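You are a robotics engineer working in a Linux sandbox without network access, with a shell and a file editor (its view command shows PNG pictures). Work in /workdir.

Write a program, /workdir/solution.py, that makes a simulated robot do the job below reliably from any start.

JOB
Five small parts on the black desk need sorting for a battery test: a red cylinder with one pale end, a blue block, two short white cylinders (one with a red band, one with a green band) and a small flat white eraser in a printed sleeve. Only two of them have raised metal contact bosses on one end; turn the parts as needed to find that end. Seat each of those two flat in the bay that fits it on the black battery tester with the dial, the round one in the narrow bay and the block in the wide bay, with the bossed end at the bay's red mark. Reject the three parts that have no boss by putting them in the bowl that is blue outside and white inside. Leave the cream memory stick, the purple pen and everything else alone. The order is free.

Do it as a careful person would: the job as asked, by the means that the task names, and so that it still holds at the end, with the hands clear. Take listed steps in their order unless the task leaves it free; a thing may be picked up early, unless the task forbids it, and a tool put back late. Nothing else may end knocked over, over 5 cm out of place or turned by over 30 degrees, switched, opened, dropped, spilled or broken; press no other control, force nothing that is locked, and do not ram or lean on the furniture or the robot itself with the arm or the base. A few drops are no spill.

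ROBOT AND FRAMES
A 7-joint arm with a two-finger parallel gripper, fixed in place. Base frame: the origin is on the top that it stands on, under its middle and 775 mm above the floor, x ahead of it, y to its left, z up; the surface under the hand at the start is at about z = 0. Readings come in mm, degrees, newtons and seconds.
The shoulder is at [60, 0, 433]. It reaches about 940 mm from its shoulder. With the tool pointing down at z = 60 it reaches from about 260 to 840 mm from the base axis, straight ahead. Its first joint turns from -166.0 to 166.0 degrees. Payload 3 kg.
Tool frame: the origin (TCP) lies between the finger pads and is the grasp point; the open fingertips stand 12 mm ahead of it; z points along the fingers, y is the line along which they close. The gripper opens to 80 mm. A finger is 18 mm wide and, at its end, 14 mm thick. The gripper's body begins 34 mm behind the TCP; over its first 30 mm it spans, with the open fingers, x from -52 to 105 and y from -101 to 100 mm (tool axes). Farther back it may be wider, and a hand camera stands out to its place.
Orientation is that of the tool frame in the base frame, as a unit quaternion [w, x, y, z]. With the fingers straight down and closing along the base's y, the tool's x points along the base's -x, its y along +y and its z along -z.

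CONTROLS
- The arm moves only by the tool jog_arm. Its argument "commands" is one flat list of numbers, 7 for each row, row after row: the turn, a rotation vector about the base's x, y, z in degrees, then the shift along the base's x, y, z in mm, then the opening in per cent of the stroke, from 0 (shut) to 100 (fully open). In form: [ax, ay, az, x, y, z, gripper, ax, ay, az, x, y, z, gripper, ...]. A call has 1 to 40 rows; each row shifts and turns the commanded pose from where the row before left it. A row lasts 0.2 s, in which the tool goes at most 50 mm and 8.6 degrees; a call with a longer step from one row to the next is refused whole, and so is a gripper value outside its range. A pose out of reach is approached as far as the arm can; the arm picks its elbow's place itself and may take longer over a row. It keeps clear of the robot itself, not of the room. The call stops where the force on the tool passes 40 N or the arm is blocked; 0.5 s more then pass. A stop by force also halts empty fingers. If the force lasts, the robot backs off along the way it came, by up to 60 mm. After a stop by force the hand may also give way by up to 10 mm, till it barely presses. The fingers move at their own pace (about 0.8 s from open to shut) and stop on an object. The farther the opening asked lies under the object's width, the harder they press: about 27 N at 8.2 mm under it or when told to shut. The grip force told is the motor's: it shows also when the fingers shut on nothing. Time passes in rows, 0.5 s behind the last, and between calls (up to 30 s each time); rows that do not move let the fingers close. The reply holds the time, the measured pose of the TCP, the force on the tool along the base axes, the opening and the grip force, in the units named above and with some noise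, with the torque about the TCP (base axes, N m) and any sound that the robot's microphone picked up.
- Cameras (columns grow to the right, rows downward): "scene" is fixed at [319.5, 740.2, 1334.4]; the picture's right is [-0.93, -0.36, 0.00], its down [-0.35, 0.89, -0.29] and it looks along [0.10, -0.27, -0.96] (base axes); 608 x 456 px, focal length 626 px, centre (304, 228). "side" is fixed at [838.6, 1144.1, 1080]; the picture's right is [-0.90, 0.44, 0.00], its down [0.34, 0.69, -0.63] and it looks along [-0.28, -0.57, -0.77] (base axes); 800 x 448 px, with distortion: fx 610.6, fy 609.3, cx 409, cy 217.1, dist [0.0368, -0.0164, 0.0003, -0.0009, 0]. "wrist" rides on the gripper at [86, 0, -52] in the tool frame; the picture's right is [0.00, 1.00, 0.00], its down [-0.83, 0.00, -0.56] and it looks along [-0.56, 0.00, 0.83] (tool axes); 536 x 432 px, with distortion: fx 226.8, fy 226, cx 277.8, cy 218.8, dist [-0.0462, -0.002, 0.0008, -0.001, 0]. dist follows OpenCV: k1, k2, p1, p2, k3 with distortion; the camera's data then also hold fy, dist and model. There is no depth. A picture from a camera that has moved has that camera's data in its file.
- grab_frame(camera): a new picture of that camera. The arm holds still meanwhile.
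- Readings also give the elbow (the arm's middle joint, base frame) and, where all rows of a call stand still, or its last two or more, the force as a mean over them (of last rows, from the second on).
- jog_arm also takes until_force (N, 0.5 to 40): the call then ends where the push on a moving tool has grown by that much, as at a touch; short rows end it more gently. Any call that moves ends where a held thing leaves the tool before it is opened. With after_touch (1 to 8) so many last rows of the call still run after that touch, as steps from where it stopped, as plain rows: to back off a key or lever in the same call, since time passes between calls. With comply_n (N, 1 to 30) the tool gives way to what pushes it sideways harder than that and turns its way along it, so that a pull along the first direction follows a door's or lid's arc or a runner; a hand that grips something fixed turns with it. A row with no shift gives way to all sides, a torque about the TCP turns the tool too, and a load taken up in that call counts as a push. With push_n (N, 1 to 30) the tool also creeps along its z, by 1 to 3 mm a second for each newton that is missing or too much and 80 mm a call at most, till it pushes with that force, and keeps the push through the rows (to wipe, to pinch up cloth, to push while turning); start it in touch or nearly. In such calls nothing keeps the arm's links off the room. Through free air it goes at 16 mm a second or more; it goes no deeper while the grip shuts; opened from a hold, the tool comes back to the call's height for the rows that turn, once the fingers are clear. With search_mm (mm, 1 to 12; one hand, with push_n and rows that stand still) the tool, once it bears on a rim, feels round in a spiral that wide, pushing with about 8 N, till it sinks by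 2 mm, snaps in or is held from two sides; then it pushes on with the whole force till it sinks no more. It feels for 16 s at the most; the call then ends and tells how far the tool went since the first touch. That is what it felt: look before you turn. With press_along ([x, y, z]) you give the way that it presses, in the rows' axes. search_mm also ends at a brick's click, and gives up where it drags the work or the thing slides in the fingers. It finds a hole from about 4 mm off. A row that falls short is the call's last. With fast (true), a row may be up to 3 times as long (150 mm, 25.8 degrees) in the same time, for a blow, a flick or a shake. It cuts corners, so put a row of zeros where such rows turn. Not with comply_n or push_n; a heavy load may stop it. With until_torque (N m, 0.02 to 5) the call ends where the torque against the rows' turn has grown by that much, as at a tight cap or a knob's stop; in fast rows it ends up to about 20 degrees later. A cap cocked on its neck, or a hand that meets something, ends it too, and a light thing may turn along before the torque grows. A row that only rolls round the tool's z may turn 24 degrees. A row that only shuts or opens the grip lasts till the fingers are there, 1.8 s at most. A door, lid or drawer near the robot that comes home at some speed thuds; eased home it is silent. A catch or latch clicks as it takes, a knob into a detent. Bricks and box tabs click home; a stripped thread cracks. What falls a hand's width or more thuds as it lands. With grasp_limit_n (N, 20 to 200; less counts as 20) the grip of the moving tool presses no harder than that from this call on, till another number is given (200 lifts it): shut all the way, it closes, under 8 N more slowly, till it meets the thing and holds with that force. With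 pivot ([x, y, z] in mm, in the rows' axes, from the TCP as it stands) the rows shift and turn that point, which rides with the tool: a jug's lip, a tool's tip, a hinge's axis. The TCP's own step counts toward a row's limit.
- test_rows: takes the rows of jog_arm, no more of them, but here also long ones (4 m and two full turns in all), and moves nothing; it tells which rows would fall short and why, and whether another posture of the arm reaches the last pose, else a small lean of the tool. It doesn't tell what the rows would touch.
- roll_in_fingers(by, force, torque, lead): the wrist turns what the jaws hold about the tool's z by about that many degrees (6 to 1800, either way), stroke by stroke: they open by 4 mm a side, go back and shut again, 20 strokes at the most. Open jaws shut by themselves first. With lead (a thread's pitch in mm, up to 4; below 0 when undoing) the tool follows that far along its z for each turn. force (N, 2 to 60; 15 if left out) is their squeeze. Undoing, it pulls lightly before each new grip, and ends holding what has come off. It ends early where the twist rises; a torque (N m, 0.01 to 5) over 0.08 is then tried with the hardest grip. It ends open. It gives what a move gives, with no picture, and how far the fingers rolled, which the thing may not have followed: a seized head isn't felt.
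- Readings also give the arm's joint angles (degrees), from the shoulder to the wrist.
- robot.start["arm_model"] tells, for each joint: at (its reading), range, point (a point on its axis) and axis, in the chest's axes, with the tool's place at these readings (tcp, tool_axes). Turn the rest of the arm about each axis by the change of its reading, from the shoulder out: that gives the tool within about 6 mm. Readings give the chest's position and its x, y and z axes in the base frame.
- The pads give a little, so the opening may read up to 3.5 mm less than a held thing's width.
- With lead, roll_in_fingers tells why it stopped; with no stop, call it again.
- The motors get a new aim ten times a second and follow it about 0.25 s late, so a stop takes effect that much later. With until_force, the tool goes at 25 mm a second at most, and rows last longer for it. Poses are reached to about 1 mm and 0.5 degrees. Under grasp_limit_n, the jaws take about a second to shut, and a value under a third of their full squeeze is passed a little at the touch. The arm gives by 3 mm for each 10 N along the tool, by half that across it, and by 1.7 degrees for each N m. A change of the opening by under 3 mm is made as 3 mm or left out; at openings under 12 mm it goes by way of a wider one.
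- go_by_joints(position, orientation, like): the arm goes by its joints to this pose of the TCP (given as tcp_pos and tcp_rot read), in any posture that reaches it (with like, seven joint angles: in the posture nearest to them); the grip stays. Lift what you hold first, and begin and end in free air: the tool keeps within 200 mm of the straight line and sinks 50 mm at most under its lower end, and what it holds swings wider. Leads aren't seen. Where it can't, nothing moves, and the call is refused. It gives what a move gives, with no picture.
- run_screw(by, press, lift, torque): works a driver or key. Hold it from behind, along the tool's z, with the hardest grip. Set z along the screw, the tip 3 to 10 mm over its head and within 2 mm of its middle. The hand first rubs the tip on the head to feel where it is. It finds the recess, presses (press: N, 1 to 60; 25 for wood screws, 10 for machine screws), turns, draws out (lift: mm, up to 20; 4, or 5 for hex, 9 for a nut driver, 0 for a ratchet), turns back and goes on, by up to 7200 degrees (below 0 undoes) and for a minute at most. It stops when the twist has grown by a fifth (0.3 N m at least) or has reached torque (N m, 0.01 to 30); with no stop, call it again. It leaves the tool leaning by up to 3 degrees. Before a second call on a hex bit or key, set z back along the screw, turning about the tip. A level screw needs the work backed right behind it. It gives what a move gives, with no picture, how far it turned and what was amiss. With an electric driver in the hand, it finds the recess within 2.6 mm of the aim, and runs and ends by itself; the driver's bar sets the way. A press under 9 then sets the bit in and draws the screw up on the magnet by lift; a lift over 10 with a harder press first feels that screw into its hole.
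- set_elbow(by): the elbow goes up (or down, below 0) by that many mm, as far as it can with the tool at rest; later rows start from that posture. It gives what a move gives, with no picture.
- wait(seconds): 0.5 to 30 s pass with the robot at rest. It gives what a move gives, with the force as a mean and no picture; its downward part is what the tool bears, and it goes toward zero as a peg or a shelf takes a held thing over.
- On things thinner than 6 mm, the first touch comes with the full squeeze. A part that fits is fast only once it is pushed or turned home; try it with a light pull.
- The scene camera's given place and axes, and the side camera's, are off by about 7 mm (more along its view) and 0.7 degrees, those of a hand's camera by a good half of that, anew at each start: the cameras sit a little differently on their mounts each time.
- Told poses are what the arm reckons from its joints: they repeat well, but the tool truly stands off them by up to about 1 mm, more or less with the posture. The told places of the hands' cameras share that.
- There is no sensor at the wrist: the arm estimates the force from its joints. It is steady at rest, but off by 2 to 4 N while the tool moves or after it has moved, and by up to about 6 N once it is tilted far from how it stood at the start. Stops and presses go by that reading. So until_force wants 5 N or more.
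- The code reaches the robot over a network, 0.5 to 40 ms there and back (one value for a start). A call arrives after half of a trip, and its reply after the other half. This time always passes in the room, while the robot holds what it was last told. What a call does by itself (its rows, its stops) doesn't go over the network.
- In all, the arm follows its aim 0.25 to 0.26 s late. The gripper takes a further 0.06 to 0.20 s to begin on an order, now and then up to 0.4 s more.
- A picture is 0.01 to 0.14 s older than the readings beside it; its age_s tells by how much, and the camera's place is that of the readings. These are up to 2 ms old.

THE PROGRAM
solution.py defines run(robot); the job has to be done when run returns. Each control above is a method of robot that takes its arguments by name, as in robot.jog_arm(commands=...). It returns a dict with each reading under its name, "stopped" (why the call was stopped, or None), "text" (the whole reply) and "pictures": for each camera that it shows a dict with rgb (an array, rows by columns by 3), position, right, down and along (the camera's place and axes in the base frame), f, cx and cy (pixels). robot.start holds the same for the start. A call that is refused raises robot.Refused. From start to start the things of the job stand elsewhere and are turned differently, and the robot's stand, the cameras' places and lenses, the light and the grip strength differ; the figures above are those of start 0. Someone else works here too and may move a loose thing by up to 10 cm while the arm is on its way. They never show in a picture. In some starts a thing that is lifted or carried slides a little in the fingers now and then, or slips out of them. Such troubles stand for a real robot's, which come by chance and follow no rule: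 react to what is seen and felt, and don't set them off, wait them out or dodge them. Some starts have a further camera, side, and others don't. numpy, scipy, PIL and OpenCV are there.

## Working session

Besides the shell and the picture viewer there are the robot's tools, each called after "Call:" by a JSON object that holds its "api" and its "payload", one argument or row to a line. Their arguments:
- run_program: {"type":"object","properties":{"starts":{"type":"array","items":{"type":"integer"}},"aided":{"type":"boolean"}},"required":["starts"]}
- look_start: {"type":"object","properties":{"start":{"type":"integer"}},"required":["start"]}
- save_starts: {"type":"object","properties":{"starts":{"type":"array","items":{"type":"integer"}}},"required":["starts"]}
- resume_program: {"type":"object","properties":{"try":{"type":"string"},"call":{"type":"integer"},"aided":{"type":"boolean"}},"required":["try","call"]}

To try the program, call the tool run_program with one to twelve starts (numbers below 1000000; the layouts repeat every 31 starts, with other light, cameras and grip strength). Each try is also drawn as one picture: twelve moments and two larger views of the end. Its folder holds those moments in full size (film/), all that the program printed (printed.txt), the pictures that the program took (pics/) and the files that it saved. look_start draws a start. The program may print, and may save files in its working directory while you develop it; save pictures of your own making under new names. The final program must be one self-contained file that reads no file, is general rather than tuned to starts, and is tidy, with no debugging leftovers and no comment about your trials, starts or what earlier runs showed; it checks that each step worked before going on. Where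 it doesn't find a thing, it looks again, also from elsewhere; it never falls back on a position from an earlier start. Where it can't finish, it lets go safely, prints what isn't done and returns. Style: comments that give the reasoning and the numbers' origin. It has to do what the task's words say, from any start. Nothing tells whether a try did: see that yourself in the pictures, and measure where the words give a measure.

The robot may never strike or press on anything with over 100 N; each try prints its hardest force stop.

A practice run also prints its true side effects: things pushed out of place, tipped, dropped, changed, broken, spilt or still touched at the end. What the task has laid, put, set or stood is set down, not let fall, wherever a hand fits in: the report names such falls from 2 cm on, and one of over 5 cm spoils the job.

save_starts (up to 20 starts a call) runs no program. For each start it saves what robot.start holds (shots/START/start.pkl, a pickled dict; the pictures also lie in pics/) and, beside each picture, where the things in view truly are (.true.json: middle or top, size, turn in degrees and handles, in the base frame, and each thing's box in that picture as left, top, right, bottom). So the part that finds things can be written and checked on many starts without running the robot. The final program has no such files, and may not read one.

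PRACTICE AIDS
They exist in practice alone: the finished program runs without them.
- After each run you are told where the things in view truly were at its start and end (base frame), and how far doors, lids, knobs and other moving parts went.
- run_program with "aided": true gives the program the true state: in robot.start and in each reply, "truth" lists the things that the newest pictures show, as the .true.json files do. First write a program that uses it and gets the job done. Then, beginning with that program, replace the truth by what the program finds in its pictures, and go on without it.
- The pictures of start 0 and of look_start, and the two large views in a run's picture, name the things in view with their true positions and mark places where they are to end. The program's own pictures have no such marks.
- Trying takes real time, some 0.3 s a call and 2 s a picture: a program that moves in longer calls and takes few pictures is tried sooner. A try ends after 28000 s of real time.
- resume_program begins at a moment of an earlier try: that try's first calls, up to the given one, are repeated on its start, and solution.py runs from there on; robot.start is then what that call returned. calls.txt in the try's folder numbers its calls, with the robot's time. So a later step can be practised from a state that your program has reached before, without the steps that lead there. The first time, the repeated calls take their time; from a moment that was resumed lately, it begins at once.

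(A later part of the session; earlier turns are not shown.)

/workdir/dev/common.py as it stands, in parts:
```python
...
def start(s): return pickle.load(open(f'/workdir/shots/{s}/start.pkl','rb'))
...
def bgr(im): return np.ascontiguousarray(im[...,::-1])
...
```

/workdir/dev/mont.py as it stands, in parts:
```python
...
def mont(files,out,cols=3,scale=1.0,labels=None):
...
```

View /tmp/a.png

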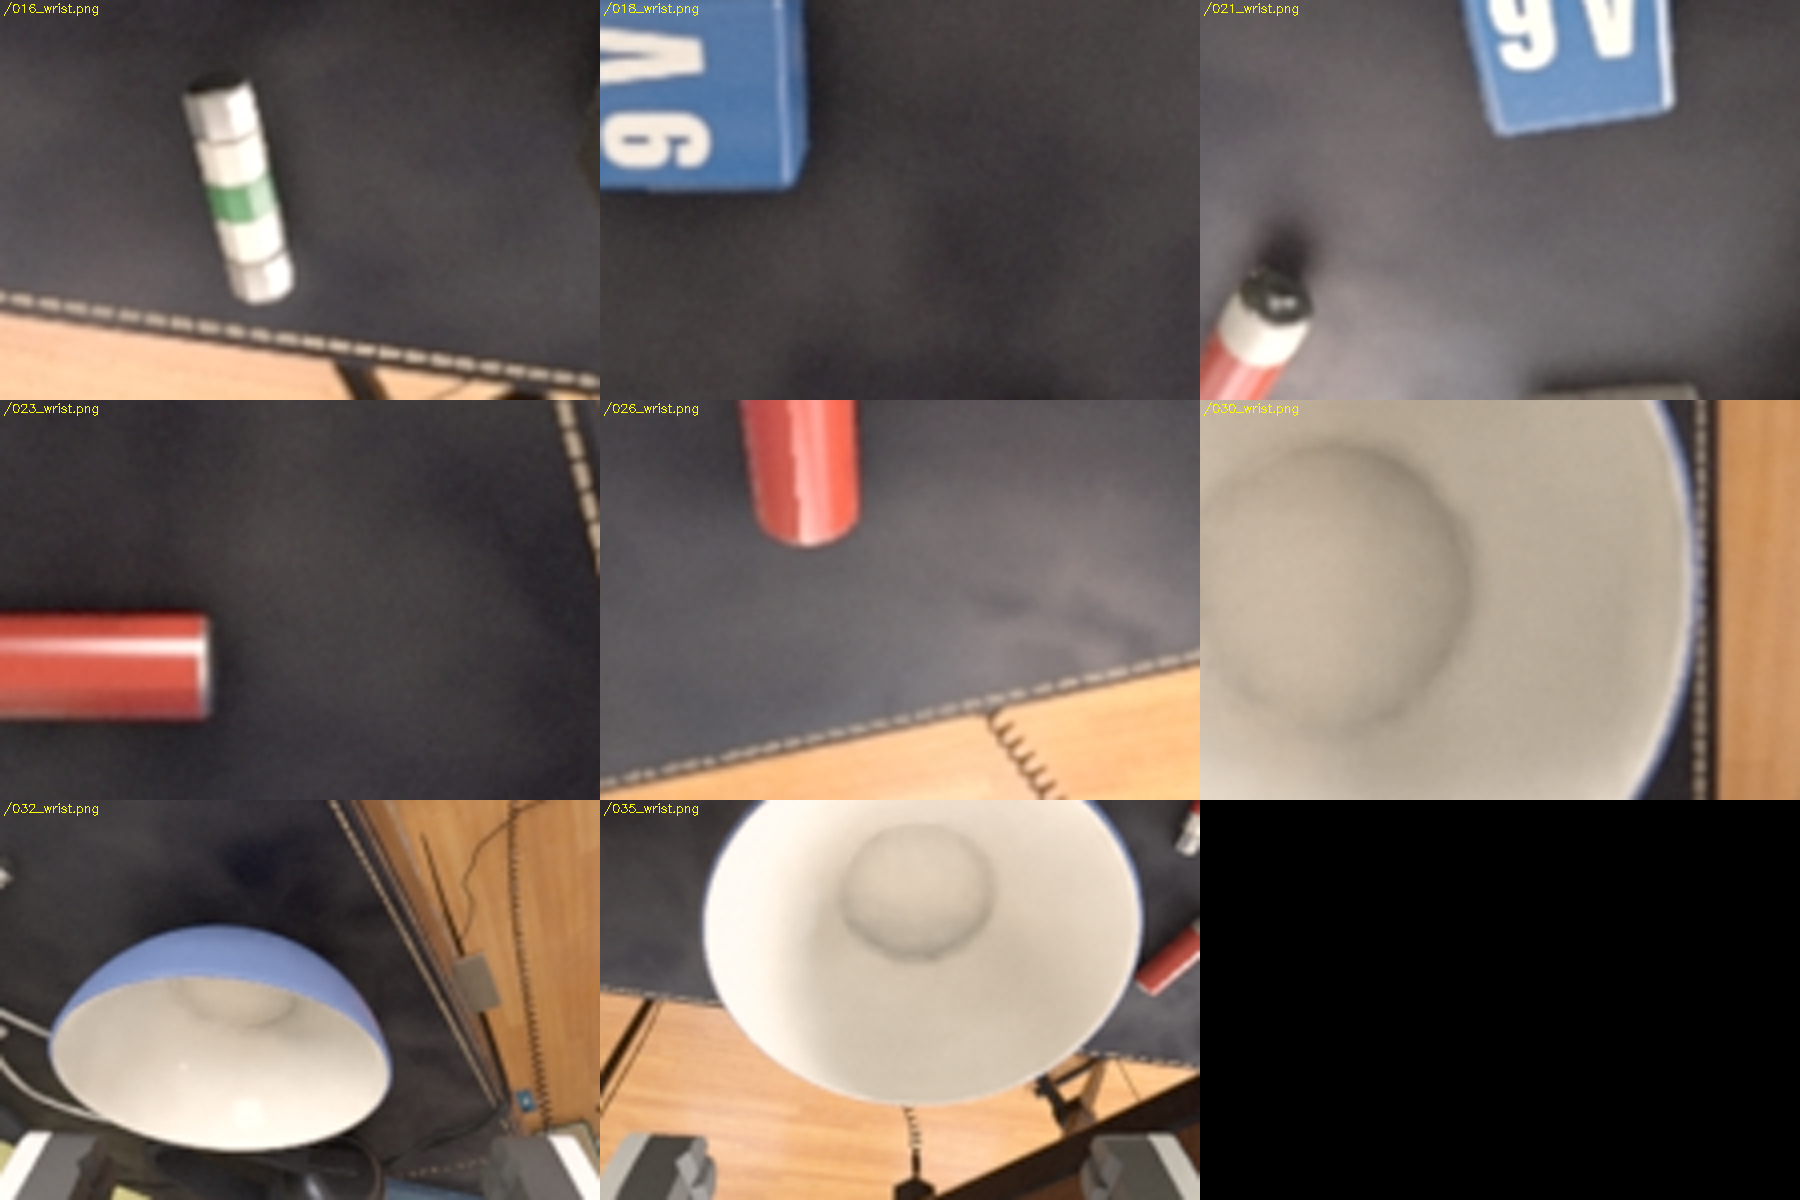

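```bash
cd /workdir; ls; ls src dev runs; cat src/10_geometry.py src/20_arm.py src/30_plan.py
```

```text
dev
pics
runs
shots
solution.py
src
start0
dev:
ba.py
common.py
devlib.py
e1.py
e2.py
kin0.py
load.py
mk.py
mont.py
o1.py
o2.py
o3.py
o4.py
o5.py
o6.py
sph0.py
t_feas.py
tab.py
tab2.py
world0.py

runs:
003_start3
004_start13
005_start0
006_start15

src:
10_geometry.py
20_arm.py
30_plan.py
import cv2
import numpy as np
from numpy.linalg import inv, norm
from scipy.optimize import least_squares
from scipy.spatial.transform import Rotation


# ======================================================================================
# Geometry. Lengths are mm, angles degrees; a pose is a 4 x 4 matrix in the base frame.
# ======================================================================================

def shift(x=0.0, y=0.0, z=0.0):
    """A translation; arrays give a stack of them, here and in `turn`."""
    x, y, z = np.broadcast_arrays(x, y, z)
    T = np.tile(np.eye(4), x.shape + (1, 1))
    T[..., :3, 3] = np.stack([x, y, z], -1)
    return T


def turn(axis, angle):
    angle = np.radians(angle)
    i, j = {'x': (1, 2), 'y': (2, 0), 'z': (0, 1)}[axis]
    T = np.tile(np.eye(4), np.shape(angle) + (1, 1))
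    T[..., i, i] = T[..., j, j] = np.cos(angle)
    T[..., j, i], T[..., i, j] = np.sin(angle), -np.sin(angle)
    return T


def level(x, y, yaw, z=0.0):
    return shift(x, y, z) @ turn('z', yaw)


def hand_down(yaw, pitch=0.0, roll=0.0):
    """The tool with the fingers down and the camera on the side `yaw`. A positive pitch
    leans the wrist away from the camera, a positive roll leans it to the tool's +y."""
    return turn('z', yaw) @ turn('x', 180) @ turn('y', pitch) @ turn('x', roll)


def apply(T, points):
    points = np.asarray(points, float)
    return points @ np.swapaxes(T[..., :3, :3], -1, -2) + (T[..., None, :3, 3] if points.ndim > 1 else T[..., :3, 3])


def heading(T):
    return np.degrees(np.arctan2(T[..., 1, 0], T[..., 0, 0]))


def unit(v):
    return v / np.maximum(norm(v, axis=-1, keepdims=True), 1e-9)


def wrap(angle, period=360):
    return (angle + period / 2) % period - period / 2
# ======================================================================================
# The arm: kinematics, and its body as spheres.
# ======================================================================================

# Link table (a, d, twist) of this 7-joint arm and the map from the joint readings to its
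# angles. They agree with robot.start["arm_model"] and give the told TCP within 0.3 mm.
LINKS = [(0, 0, 0), (0, 0, -90), (0, 316, 90), (82.5, 0, 90), (-82.5, 384, -90), (0, 0, 90), (88, 0, 90)]
LINK_POSES = [shift(a) @ turn('x', twist) @ shift(z=d) for a, d, twist in LINKS]
JOINT_SIGN = np.array([1, 1, 1, -1, 1, -1, 1])
JOINT_ZERO = np.array([0, 0, 0, 0, 0, 180, 45])
JOINT_LOW = np.array([-164, -99, -164, 6, -164, -33, -209.0])
JOINT_HIGH = np.array([164, 99, 164, 174, 164, 179, 119.0])
SHOULDER = shift(60, 0, 433)
TOOL = level(0, 0, 135, 207)
FINGERTIP = 12.0        # the fingertips stand this far ahead of the TCP


def link_frames(q):
    """For postures q (n x 7): the poses of the seven links and of the tool (n x 8 x 4 x 4)."""
    turns = turn('z', np.atleast_2d(q) * JOINT_SIGN + JOINT_ZERO)
    frames, T = [], SHOULDER
    for i, link in enumerate(LINK_POSES):
        T = T @ link @ turns[:, i]
        frames.append(T)
    return np.stack(frames + [T @ TOOL], 1)


def tool_pose(q):
    return link_frames(q)[0, -1]


def solve_postures(targets, seeds, rounds=40):
    """Damped least squares from each seed to its tool pose: (postures, which arrived).
    Like the robot's own control it takes the least joint motion, so from a seed nearby it
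    also foretells where a straight jog leaves the elbow."""
    q = np.array(seeds, float)
    targets = np.broadcast_to(targets, (len(q), 4, 4))
    busy = np.arange(len(q))
    for _ in range(rounds):
        F = link_frames(q[busy])
        tool, goal = F[:, 7], targets[busy]
        twist = Rotation.from_matrix(goal[:, :3, :3] @ tool[:, :3, :3].transpose(0, 2, 1)).as_rotvec()
        error = np.c_[(goal[:, :3, 3] - tool[:, :3, 3]) / 300, twist]    # 300 mm count as a radian
        size = norm(error, axis=1)
        far = size > 3e-4
        busy, F, error, size = busy[far], F[far], error[far], size[far]
        if not len(busy):
            break
        axes = F[:, :7, :3, 2] * JOINT_SIGN[:, None]
        J = np.concatenate([np.cross(axes, F[:, 7:, :3, 3] - F[:, :7, :3, 3]) / 300, axes], 2)
        damping = (1e-5 + 0.05 * size ** 2)[:, None, None] * np.eye(6)
        step = J @ np.linalg.solve(J.transpose(0, 2, 1) @ J + damping, error[..., None])
        q[busy] = np.clip(q[busy] + np.degrees(step[..., 0]), JOINT_LOW, JOINT_HIGH)
    arrived = np.ones(len(q), bool)
    arrived[busy] = False
    return q, arrived


def chain(link, start, end, count, radius, end_radius=None):
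    radii = np.linspace(radius, end_radius or radius, count)
    return [(link, *p, r) for p, r in zip(np.linspace(start, end, count), radii)]


# Spheres (link, x, y, z, radius) fitted to the robot's outline in the cameras' pictures.
ARM_SPHERES = (
    chain(0, (0, 0, -190), (0, -20, -90), 3, 60) + chain(0, (0, -30, -30), (0, -75, 0), 2, 60)
    + chain(1, (0, 0, 30), (0, 0, 75), 2, 60) + chain(1, (0, -60, 45), (0, -190, 0), 4, 60)
    + chain(2, (0, 0, -110), (50, 30, -40), 3, 60) + chain(2, (82, 20, 0), (82, 58, 0), 2, 59)
    + chain(3, (0, 0, 20), (0, 0, 58), 2, 59) + chain(3, (-40, 40, 35), (-82, 110, 0), 3, 60)
    + chain(4, (0, 0, -255), (0, 15, -205), 2, 58) + chain(4, (0, 45, -175), (0, 75, -125), 3, 52, 42)
    + chain(4, (0, 82, -100), (0, 85, -45), 3, 42, 45) + chain(4, (0, 55, 0), (0, 85, 0), 2, 52)
    + chain(5, (0, 0, -25), (0, 0, 15), 2, 50) + chain(5, (45, 12, 0), (45, 12, 0), 1, 50)
    + chain(5, (88, -35, 0), (88, 42, 0), 4, 50) + chain(6, (0, 0, 78), (0, 0, 78), 1, 52)
    + chain(6, (30, 45, 82), (48, 58, 82), 2, 26) + chain(6, (45, 30, 82), (58, 48, 82), 2, 26))
HAND_SPHERES = (
    chain(7, (0, -78, -74), (0, 78, -74), 7, 30) + chain(7, (0, 55, -105), (0, 92, -95), 3, 13)
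    + chain(7, (-10, -91, -44), (-10, 91, -44), 14, 11) + chain(7, (10, -91, -44), (10, 91, -44), 14, 11)
    + chain(7, (35, 0, -100), (70, 0, -75), 3, 13) + chain(7, (92, 0, -60), (92, 0, -60), 1, 27))
# One finger; its y counts from the pad's face.
FINGER_SPHERES = (
    chain(7, (-4, 5, 7), (4, 5, 7), 2, 5) + chain(7, (-4, 9, 7), (4, 9, 7), 2, 5)
    + chain(7, (0, 7, -2), (0, 16, -28), 4, 9.5, 12))
SPHERES = np.array(ARM_SPHERES + HAND_SPHERES + 2 * FINGER_SPHERES)
SPHERE_LINK = SPHERES[:, 0].astype(int)
SPHERE_SIDE = np.repeat([0, 1, -1], [len(ARM_SPHERES + HAND_SPHERES)] + 2 * [len(FINGER_SPHERES)])
# The tool's place is known better than the elbow's, so a gap at the hand or at a finger
# counts for more than the same gap at the arm.
SPHERE_WEIGHT = np.where(SPHERE_SIDE != 0, 4.0, np.where(SPHERE_LINK == 7, 2.0, 1.0))


def sphere_offsets(opening):
    offsets = SPHERES[:, 1:4].copy()
    finger = SPHERE_SIDE != 0
    offsets[finger, 1] = (offsets[finger, 1] + opening / 2) * SPHERE_SIDE[finger]
    return offsets


def sphere_centres(frames, opening):
    F = frames[:, SPHERE_LINK]
    return np.einsum('nsij,sj->nsi', F[..., :3, :3], sphere_offsets(opening)) + F[..., :3, 3]


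def solid(T, x, y, z, grow=0.0, hollow=False):
    """An upright box over the ranges x, y, z of the level frame T. `grow` rounds it out
    sideways (a point grows into a cylinder); `hollow` leaves only that outer wall."""
    centre = apply(T, (np.mean(x), np.mean(y), np.mean(z)))
    return (*centre, T[0, 0], T[1, 0], np.ptp(x) / 2, np.ptp(y) / 2, np.ptp(z) / 2, grow, hollow)


def distances(points, solids):
    """Signed distance of every point (... x 3) to every solid (... x m)."""
    cx, cy, cz, cos, sin, hx, hy, hz, grow, hollow = np.asarray(solids, np.float32).T
    x, y, z = (points[..., i, None].astype(np.float32) for i in range(3))
    x, y = x - cx, y - cy
    u, v = np.abs(x * cos + y * sin) - hx, np.abs(y * cos - x * sin) - hy
    across = np.hypot(np.maximum(u, 0), np.maximum(v, 0)) + np.minimum(np.maximum(u, v), 0) - grow
    across = np.where(hollow > 0, np.abs(across + 3) - 3, across)
    height = np.abs(z - cz) - hz
    return np.hypot(np.maximum(across, 0), np.maximum(height, 0)) + np.minimum(np.maximum(across, height), 0)


# The robot's own stand, measured in the pictures: plate, foot, the arm's base, camera post.
BASE = np.eye(4)
PLATE = solid(BASE, (-200, 150), (-125, 215), (70, 100))
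STAND = [PLATE, solid(BASE, (0, 0), (0, 0), (0, 70), 105), solid(BASE, (-20, 60), (-15, 15), (100, 240), 78),
         solid(BASE, (-165, -165), (180, 180), (100, 1300), 35)]
# ======================================================================================
# Planning: postures and joint paths that keep clear of a list of solids.
# ======================================================================================

MOVING = np.flatnonzero(SPHERE_LINK >= 2)       # the first two links never leave the stand
NEAR_BASE = np.flatnonzero(SPHERE_LINK <= 1)
NEAR_HAND = np.flatnonzero(SPHERE_LINK >= 5)
# About how far a degree of each joint carries the parts beyond it, in mm.
JOINT_REACH = np.array([9, 9, 6, 7, 4, 4, 2.0])


class Space:
    """The room as the arm meets it with one opening of the fingers."""

    def __init__(self, solids, opening, load=None):
        self.solids, self.opening = np.array(solids, np.float32), opening
        self.load = load        # (points in the tool frame, radius) of a held part

    def clearance(self, q):
        """The smallest weighted gap of each posture, to the room and to the arm itself."""
        q = np.atleast_2d(q)
        if len(q) > 200:
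            return np.concatenate([self.clearance(q[i:i + 200]) for i in range(0, len(q), 200)])
        frames = link_frames(q)
        centres, radius = sphere_centres(frames, self.opening), SPHERES[:, 4]
        gaps = distances(centres[:, MOVING], self.solids).min(2) - radius[MOVING]
        least = (gaps * SPHERE_WEIGHT[MOVING]).min(1)
        a, b = centres[:, NEAR_HAND], centres[:, NEAR_BASE]
        square = (a * a).sum(2)[:, :, None] + (b * b).sum(2)[:, None] - 2 * a @ b.transpose(0, 2, 1)
        own = np.sqrt(np.maximum(square, 0)) - radius[NEAR_HAND, None] - radius[NEAR_BASE]
        least = np.minimum(least, own.min((1, 2)))
        if self.load is not None:
            points = self.load[0] @ frames[:, 7, :3, :3].transpose(0, 2, 1) + frames[:, 7, None, :3, 3]
            least = np.minimum(least, 4 * (distances(points, self.solids).min((1, 2)) - self.load[1]))
        return least

    def hand_clearance(self, poses):
        """The same for what is rigid with the hand, at tool poses: a cheap first sieve."""
        hand = SPHERE_LINK == 7
        wrist = np.array(chain(7, (0, 0, -129), (0, 0, -249), 5, 50))
        points = np.r_[sphere_offsets(self.opening)[hand], wrist[:, 1:4]]
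        radius, weight = np.r_[SPHERES[hand, 4], wrist[:, 4]], np.r_[SPHERE_WEIGHT[hand], np.ones(5)]
        return np.concatenate([((distances(apply(poses[i:i + 200], points), self.solids).min(2) - radius) * weight).min(1)
                               for i in range(0, len(poses), 200)])


def travel(a, b):
    return norm((np.asarray(a) - b) * JOINT_REACH, axis=-1)


def between(a, b, spacing=14.0):
    return np.linspace(a, b, int(travel(a, b) / spacing) + 2)


def connect(space, start, goal, margin, rng, tries):
    """Two random trees grown towards each other (RRT-Connect); a list of postures or None."""
    def grow(tree, target, longest):
        nodes, parents = tree
        near = int(np.argmin(travel(np.array(nodes), target)))
        way = between(nodes[near], target)[1:]
        free = 0
        while free < min(len(way), longest):
            ok = space.clearance(way[free:free + 12]) >= margin
            free += len(ok) if ok.all() else int(np.argmin(ok))
            if not ok.all():
                break
        if free:
            nodes.append(way[free - 1])
            parents.append(near)
        return free > 0, free == len(way)

    def branch(tree):
        path, i = [], len(tree[0]) - 1
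        while i >= 0:
            path.append(tree[0][i])
            i = tree[1][i]
        return path

    trees = [([start], [-1]), ([goal], [-1])]
    for i in range(tries):
        this, other = trees[i % 2], trees[1 - i % 2]
        # Samples round the trees' own nodes find the way out of a narrow place sooner.
        around = this[0][rng.integers(len(this[0]))]
        spread = rng.choice([60, 150, 400]) / JOINT_REACH
        sample = np.clip(around + rng.normal(size=7) * spread, JOINT_LOW + 2, JOINT_HIGH - 2)
        if grow(this, sample, 24)[0] and grow(other, this[0][-1], 1000)[1]:
            return branch(trees[0])[::-1] + branch(trees[1])[1:]
    return None


def plan_path(space, start, goal, rng):
    """A short joint path with room to spare, as a list of postures, or None."""
    ends = space.clearance([start, goal]).min()
    wanted = 30.0

    def cost(a, b):
        way = between(a, b)
        gaps = space.clearance(way)
        price = 1 + 12 * np.maximum(1 - gaps / wanted, 0) ** 2
        if space.load is not None:      # a part that slips should not fall far
            price += np.maximum(link_frames(way)[:, 7, 2, 3] - 110, 0) / 100
        return np.inf if gaps.min() < margin else 25 + travel(a, b) * price.mean()

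    if space.clearance(between(start, goal)).min() >= min(wanted, ends - 0.5) and travel(start, goal) < 400:
        return [start, goal]
    for share, tries in ((1.0, 1500), (0.6, 3000), (0.35, 5000)):
        margin = min(20 * share, ends - 1)
        path = [start, goal] if np.isfinite(cost(start, goal)) else connect(space, start, goal, margin, rng, tries)
        if path:
            break
    else:
        return None
    # Random improvement: drop a corner, move one, or bend a straight piece.
    costs = [cost(a, b) for a, b in zip(path, path[1:])]
    for _ in range(150 + 40 * min(len(path), 12)):
        i = rng.integers(len(path) - 1)
        j = min(i + rng.integers(1, 4), len(path) - 1)
        if j > i + 1 and rng.random() < 0.3:
            piece = [path[i], path[j]]
        else:
            middle = path[i + 1] + rng.random() * 0.5 * ((path[i] + path[j]) / 2 - path[i + 1])
            if j == i + 1:
                middle = path[i] + rng.uniform(0.1, 0.9) * (path[j] - path[i])
            middle = middle + rng.normal(size=7) * rng.choice([6, 20, 45]) / JOINT_REACH
            piece = [path[i], np.clip(middle, JOINT_LOW + 2, JOINT_HIGH - 2), path[j]]
        new = [cost(a, b) for a, b in zip(piece, piece[1:])]
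        if sum(new) < sum(costs[i:j]):
            path[i:j + 1], costs[i:j] = piece, new
    return path


def choose_posture(space, family, bounds, q_now, rng, enough=25.0, samples=1500):
    """The best way to do something that leaves some freedom.

    `family(x)` turns rows of free parameters within `bounds` into (poses, merit): for each
    row the tool poses that the hand passes by straight jogs, and how well that row suits
    the purpose. To the merit come the clearance (up to `enough`), the distance from the
    joints' ends and a little for a short way. Random rows are bred for a few generations.
    Returns (score, clearance, posture at the first pose, poses, parameters) or None."""
    low, high = np.array(bounds, float).T

    def rate(x, seeds):
        poses, merit = family(x)
        first, ok = solve_postures(poses[:, 0], seeds)
        x, poses, merit, first = x[ok], poses[ok], merit[ok], first[ok]
        if not len(x):
            return x, first, merit, merit
        q, gap, slack = first, np.full(len(x), np.inf), np.full(len(x), np.inf)
        for k in range(poses.shape[1]):
            q, ok = solve_postures(poses[:, k], q, 8)
            gap = np.minimum(gap, np.where(ok, space.clearance(q), -99))
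            slack = np.minimum(slack, np.minimum(q - JOINT_LOW, JOINT_HIGH - q).min(1))
        # With joint 6 near 0 the wrist is stretched, and a small jog swings joints 5 and 7 far.
        score = (merit + np.minimum(gap, enough) + 2 * np.minimum(gap - 10, 0) + 2 * np.minimum(slack - 7, 0)
                 - 0.3 * np.maximum(8 - np.abs(first[:, 5]), 0) - travel(first, q_now) / 120)
        return x, first, score, gap

    x = rng.uniform(low, high, (samples, len(low)))
    poses, merit = family(x)
    gap = np.minimum(space.hand_clearance(poses[:, 0]), space.hand_clearance(poses[:, -1]))
    x = np.repeat(x[np.argsort(-merit - np.minimum(gap, enough) - 2 * np.minimum(gap - 10, 0))[:120]], 6, 0)
    seeds = rng.uniform(JOINT_LOW, JOINT_HIGH, (len(x), 7))
    seeds[::6] = q_now
    pool = rate(x, seeds)
    if not len(pool[0]):
        return None
    for spread in (0.08, 0.06, 0.04, 0.03, 0.02, 0.01):
        pool = [a[np.argsort(-pool[2])[:30]] for a in pool]
        x, seeds = np.repeat(pool[0], 6, 0), np.repeat(pool[1], 6, 0)
        x = np.clip(x + rng.normal(size=x.shape) * (high - low) * spread * rng.random((len(x), 1)), low, high)
        pool = [np.concatenate(pair) for pair in zip(pool, rate(x, seeds + rng.normal(size=seeds.shape) * 150 * spread))]
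    x, q, score, gap = (a[np.argmax(pool[2])] for a in pool)
    return score, gap, q, family(x[None])[0][0], x
```

```bash
cd /workdir/dev; cat common.py devlib.py mk.py load.py world0.py; cat t_feas.py
```

```text
import pickle,json,glob,os,numpy as np
def truth(s):
    T={}
    for f in glob.glob(f'/workdir/shots/{s}/pics/*.true.json'):
        for t in json.load(open(f))['things']:
            k=(t['name'],tuple(t.get('centre',t.get('top'))))
            T[k]=t
    return list(T.values())
def deskframe(T):
    a=[t for t in T if t['name']=='tester cell bay'][0]
    yaw=np.radians(round(a['yaw']/45)*45)
    R=np.array([[np.cos(yaw),-np.sin(yaw),0],[np.sin(yaw),np.cos(yaw),0],[0,0,1]])
    b=[t for t in T if t['name']=='tester nine volt bay'][0]
    mid=(np.array(a['top'])+np.array(b['top']))/2
    o=mid-R@np.array([-4,-26,0]); o[2]=0
    return R,o
def start(s): return pickle.load(open(f'/workdir/shots/{s}/start.pkl','rb'))
import cv2
def camR(c): return np.array([c['right'],c['down'],c['along']],float)
def camK(c): return np.array([[c['f'],0,c['cx']],[0,c.get('fy',c['f']),c['cy']],[0,0,1.]])
def proj(c,P):
    P=np.asarray(P,float).reshape(-1,3); X=(P-np.array(c['position']))@camR(c).T
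    x=X[:,0]/X[:,2]; y=X[:,1]/X[:,2]
    k1,k2,p1,p2,k3=c.get('dist',[0]*5); r2=np.minimum(x*x+y*y,4)
    g=1+k1*r2+k2*r2*r2
    xd=x*g+2*p1*x*y+p2*(r2+2*x*x); yd=y*g+p1*(r2+2*y*y)+2*p2*x*y
    uv=np.c_[c['f']*xd+c['cx'],c.get('fy',c['f'])*yd+c['cy']]
    uv[(X[:,2]<5)|(x*x+y*y>3.5)]=np.nan
    return uv
def ray(c,uv):
    n=cv2.undistortPointsIter(np.asarray(uv,float).reshape(-1,1,2),camK(c),np.array(c.get('dist',[0.]*5),float),None,None,(3,30,1e-9)).reshape(-1,2)
    d=np.c_[n,np.ones(len(n))]@camR(c)
    return d/np.linalg.norm(d,axis=1)[:,None]
def todesk(c,R,o):
    c=dict(c); c['position']=R.T@(np.array(c['position'])-o)
    for k in ('right','down','along'): c[k]=R.T@np.array(c[k])
    return c
def dcam(s,name):
    R,o=deskframe(truth(s)); return todesk(start(s)['pictures'][name],R,o)
def tri(obs):
    A=np.zeros((3,3)); b=np.zeros(3)
    for c,uv in obs:
        d=ray(c,uv)[0]; M=np.eye(3)-np.outer(d,d); A+=M; b+=M@np.array(c['position'])
    p=np.linalg.solve(A,b)
    return p,[np.round(proj(c,p)[0]-uv,1) for c,uv in obs]
def onplane(c,uv,ax=2,val=0):
    d=ray(c,uv); p=np.array(c['position']); return p+d*((val-p[ax])/d[:,ax])[:,None]
def gam(im,g=0.55): return (255*(im/255.)**g).astype(np.uint8)
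def ortho(c,x0,x1,y0,y1,z,res,ax=2):
    xs=np.arange(x0,x1,res); ys=np.arange(y1,y0,-res); X,Y=np.meshgrid(xs,ys)
    Z=np.full(X.size,z)
    P={2:np.c_[X.ravel(),Y.ravel(),Z],1:np.c_[X.ravel(),Z,Y.ravel()],0:np.c_[Z,X.ravel(),Y.ravel()]}[ax]
    uv=np.nan_to_num(proj(c,P),nan=-9).astype(np.float32)
    return cv2.remap(c['rgb'],uv[:,0].reshape(X.shape),uv[:,1].reshape(X.shape),cv2.INTER_CUBIC)
def grid(im,x0,x1,y0,y1,res,step):
    im=im.copy(); ov=im.copy()
    for x in range(int(np.ceil(x0/step)*step),int(x1),step):
        u=int(round((x-x0)/res)); cv2.line(ov,(u,0),(u,im.shape[0]),(0,255,255),1)
    for y in range(int(np.ceil(y0/step)*step),int(y1),step):
        v=int(round((y1-y)/res)); cv2.line(ov,(0,v),(im.shape[1],v),(0,255,255),1)
    im=cv2.addWeighted(im,.75,ov,.25,0)
    for x in range(int(np.ceil(x0/step)*step),int(x1),step):
        cv2.putText(im,str(x),(int(round((x-x0)/res))+1,im.shape[0]-3),0,.35,(0,255,255),1)
    for y in range(int(np.ceil(y0/step)*step),int(y1),step):
        cv2.putText(im,str(y),(0,int(round((y1-y)/res))-2),0,.35,(0,255,255),1)
    return im
def bgr(im): return np.ascontiguousarray(im[...,::-1])
from mont import mont
def runpic(run,name):
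    d=[f for f in glob.glob(f'/workdir/runs/{run}*')][0]
    c=json.load(open(f'{d}/pics/{name}.json')); c={k:(np.array(v) if isinstance(v,list) else v) for k,v in c.items()}
    c['rgb']=bgr(cv2.imread(f'{d}/pics/{name}.png')); return c
def furniture(D):
    return [solid(D,(-1000,1500),(-140,530),(-100,0)),solid(D,(-2000,2000),(525,700),(-100,2000)),
      solid(D,(-648,-3),(240,264),(83,516)),solid(D,(-635,-28),(238,241),(24,83)),solid(D,(-547,-104),(264,289),(143,421)),solid(D,(-326,-326),(290,321),(0,299),20),
      solid(D,(-326,-326),(316,316),(0,13),101),solid(D@level(222,324,-20),(-93,93),(-105,105),(0,342)),solid(D@level(217,308,-20),(-108,108),(-113,113),(0,44)),
      solid(D@level(120,166,6),(-30,30),(-16,16),(0,47)),solid(D@level(33,287,20),(-27,27),(-9,9),(0,14)),solid(D,(-75,75),(-85,85),(0,46)),solid(D,(-330,-330),(-40,-40),(0,68),75),solid(D,(-3,4),(245,259),(230,248)),
      solid(D@level(-28,-175,-32),(0,1200),(-540,0),(-50,115))]
def deskpose(T):
    a=[t for t in T if t['name']=='tester cell bay'][0]; b=[t for t in T if t['name']=='tester nine volt bay'][0]
    D=turn('z',round(a['yaw']/45)*45); o=(np.array(a['top'])+np.array(b['top']))/2-apply(D,[-4,-26,0]); D[:2,3]=o[:2]; return D
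class Bot:
    def __init__(s,robot):
        s.r=robot; s.g=100; s.note(robot.start); s.rng=np.random.default_rng(0)
    def note(s,r):
        s.last=r; s.q=np.array(r['joint angles']); s.T=shift(*r['tcp_pos']); s.T[:3,:3]=Rotation.from_quat(np.roll(r['tcp_rot'],-1)).as_matrix()
    def jog(s,T,g=None,step=20,ang=5,**kw):
        if g is not None: s.g=g
        rv=np.degrees(Rotation.from_matrix(T[:3,:3]@s.T[:3,:3].T).as_rotvec()); d=T[:3,3]-s.T[:3,3]
        n=int(max(1,np.ceil(np.linalg.norm(d)/step),np.ceil(np.linalg.norm(rv)/ang)))
        q=s.q[None]
        for k in range(1,n+1):
            X=shift(*(s.T[:3,3]+d*k/n)); X[:3,:3]=Rotation.from_rotvec(np.radians(rv)*k/n).as_matrix()@s.T[:3,:3]; q,_=solve_postures(X,q)
        s.note(s.r.jog_arm(commands=[float(x) for x in [*(rv/n),*(d/n),s.g]*n],**kw))
        print('jog',T[:3,3].round(1),'->',s.last['tcp_pos'],'dq',(s.q-q[0]).round(1),s.last['wrist_force'],s.last['width'],s.last['stopped'],[l for l in s.last['text'].split('\n') if 'reach' in l or 'itself' in l])
    def joints(s,q):
        T=tool_pose(q); t0=s.last['clock']; d=travel(q,s.q)
        s.note(s.r.go_by_joints(position=T[:3,3].tolist(),orientation=np.roll(Rotation.from_matrix(T[:3,:3]).as_quat(),1).tolist(),like=q.tolist()))

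    def goto(s,T,solids,w=80):
        sp=Space(solids,w); seeds=np.r_[[s.q],s.rng.uniform(JOINT_LOW,JOINT_HIGH,(500,7))]
        q,ok=solve_postures(T,seeds); q=q[ok]
        if not len(q): print('no IK'); return False
        c=sp.clearance(q); lim=np.minimum(q-JOINT_LOW,JOINT_HIGH-q).min(1)
        k=np.argmax(np.minimum(c,30)-travel(q,s.q)/200+np.minimum(lim,15))
        print('goal',q[k].round(),'clear',c[k].round())
        if c[k]<5: return False
        path=plan_path(sp,s.q,q[k],s.rng)
        if path is None: print('no path'); return False
        for x in path[1:]: s.joints(x)
        return True
    def look(s,c='wrist'): return s.r.grab_frame(camera=c)
import sys,load
open('/workdir/solution.py','w').write(load.source(sys.argv[1])+'\n'+'\n'.join(open(f).read() for f in sys.argv[2:]))
import glob
def source(upto='99'):
    return '\n\n'.join(open(f).read() for f in sorted(glob.glob('/workdir/src/[0-9]*.py')) if f.split('/')[-1][:2]<=upto)
from common import *
from kin0 import *
def box(x0,x1,y0,y1,z0,z1): return ((x0+x1)/2,(y0+y1)/2,0,x1-x0,y1-y0,z0,z1)
BOX={'panel':box(-650,-8,241,272,80,520),'bulge':box(-560,-100,272,300,130,470),'col':box(-352,-308,305,350,0,330),
 'speaker':(222,324,-20,186,210,44,342),'pad':(217,308,-20,215,225,0,44),'tester':box(-75,75,-85,85,0,35),
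 'desk':box(-1000,350,-140,500,-100,0),'piano':(100,-480,-30,700,480,-20,110)}
def edges(b):
    x,y,a,sx,sy,z0,z1=b; c,s=np.cos(np.radians(a)),np.sin(np.radians(a))
    C=[np.array([x+c*u*sx/2-s*v*sy/2,y+s*u*sx/2+c*v*sy/2,z]) for z in (z0,z1) for u,v in ((-1,-1),(1,-1),(1,1),(-1,1))]
    return [(C[i],C[j]) for i,j in [(0,1),(1,2),(2,3),(3,0),(4,5),(5,6),(6,7),(7,4),(0,4),(1,5),(2,6),(3,7)]]
def draw(c,boxes,sc=2,g=.55,im=None):
    if im is None: im=cv2.resize(bgr(gam(c['rgb'],g)),None,fx=sc,fy=sc,interpolation=cv2.INTER_CUBIC)
    for b in boxes:
        for p,q in edges(b):
            uv=(proj(c,np.linspace(p,q,25))+.5)*sc-.5
            for a,bb in zip(uv[:-1],uv[1:]):
                if np.isfinite(a).all() and np.isfinite(bb).all(): cv2.line(im,tuple(np.round(a).astype(int)),tuple(np.round(bb).astype(int)),(0,255,0),1,cv2.LINE_AA)
    return im
def ticks(im,sc,step=50,u0=0,v0=0):
    for u in range(-(-u0//step)*step,u0+int(im.shape[1]/sc),step):
        for v in range(-(-v0//step)*step,v0+int(im.shape[0]/sc),step):
            cv2.circle(im,(int((u-u0+.5)*sc),int((v-v0+.5)*sc)),1,(0,0,255),-1)
        cv2.putText(im,str(u),(int((u-u0)*sc),im.shape[0]-3),0,.35,(0,0,255),1)
    for v in range(-(-v0//step)*step,v0+int(im.shape[0]/sc),step): cv2.putText(im,str(v),(0,int((v-v0)*sc)),0,.35,(0,0,255),1)
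    return im
if __name__=='__main__':
    L=[(8,'side'),(13,'side'),(4,'side'),(6,'side')]
    mont([ticks(draw(dcam(s,n),BOX.values(),1.5)[:,150:1050].copy(),1.5,50,100) for s,n in L],'/tmp/a.png',2,1,L)
from common import *
import load,time,sys; exec(load.source('30')); exec(open('devlib.py').read())
rng=np.random.default_rng(0)
for s in [0,2,16,28,12,23,29,14,1,25,4,13,18,20]:
    T=truth(s); D=deskpose(T); e=[t for t in T if t['name']=='eraser'][0]; t0=time.time()
    E=level(*e['centre'][:2],e['yaw']); F=furniture(D); F[0]=solid(D,(-1000,1500),(-140,530),(-100,-5)); out=[]
    for w,sweep,wa in ((40,0,.25),(40,0,0),(80,22,.25)):
        def fam(x):
            yaw,pitch,al,lat=x.T; a=np.abs(wrap(yaw,180)); mis=np.minimum(a,90-a)
            G=E@shift(al*(a<25),0,1.5+9*np.abs(np.sin(np.radians(pitch))))@hand_down(yaw,pitch)@shift(0,lat*sweep,-12)
            return np.stack([G@shift(z=-30),G],1),-wa*mis-.003*pitch**2-np.abs(lat)*sweep*.2
        r=choose_posture(Space(F+STAND,w),fam,[(-180,180),(-60,65),(-9,9),(-1,1)],np.array(start(s)['joint angles']),rng,samples=4000)
        out.append('-' if r is None else f'{r[4].round(1).tolist()}:{r[1]:.0f}')
    print(s,apply(inv(D),e['centre'])[:2].round(),round((e['yaw']-heading(D))%180),*out,round(time.time()-t0,1))
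```

View /workdir/start0/pics/000_scene.png

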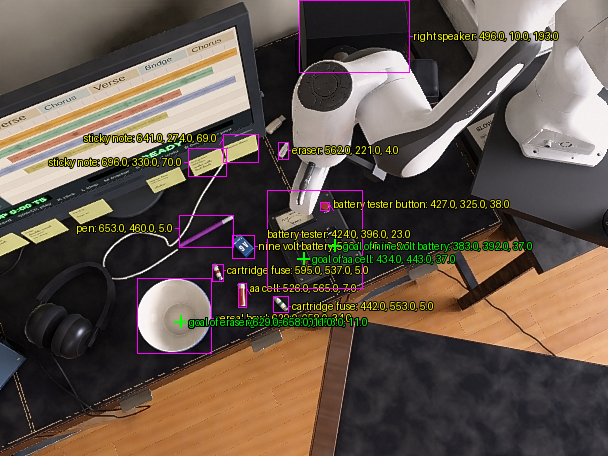

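```bash
cd /workdir/dev; cat mont.py; cat > v1.py <<'E'
from common import *
L=list(range(0,20))
mont([bgr(start(s)['pictures']['scene']['rgb']) for s in L],'/tmp/a.png',5,.62,L)
L=list(range(20,40))
mont([bgr(start(s)['pictures']['scene']['rgb']) for s in L],'/tmp/b.png',5,.62,L)
E
python3 v1.py
```

```text
import sys,cv2,numpy as np
def mont(files,out,cols=3,scale=1.0,labels=None):
    ims=[cv2.imread(f) if isinstance(f,str) else f for f in files]
    ims=[cv2.resize(i,None,fx=scale,fy=scale,interpolation=cv2.INTER_CUBIC if scale>1 else cv2.INTER_AREA) for i in ims]
    h=max(i.shape[0] for i in ims); w=max(i.shape[1] for i in ims)
    rows=(len(ims)+cols-1)//cols
    M=np.zeros((rows*h,cols*w,3),np.uint8)
    for k,i in enumerate(ims):
        r,c=divmod(k,cols); M[r*h:r*h+i.shape[0],c*w:c*w+i.shape[1]]=i
        l=labels[k] if labels else (files[k][-28:] if isinstance(files[k],str) else str(k))
        cv2.putText(M,str(l),(c*w+3,r*h+12),0,0.4,(0,255,255),1)
    cv2.imwrite(out,M)
if __name__=='__main__':
    mont(sys.argv[4:],sys.argv[1],int(sys.argv[2]),float(sys.argv[3]))
```

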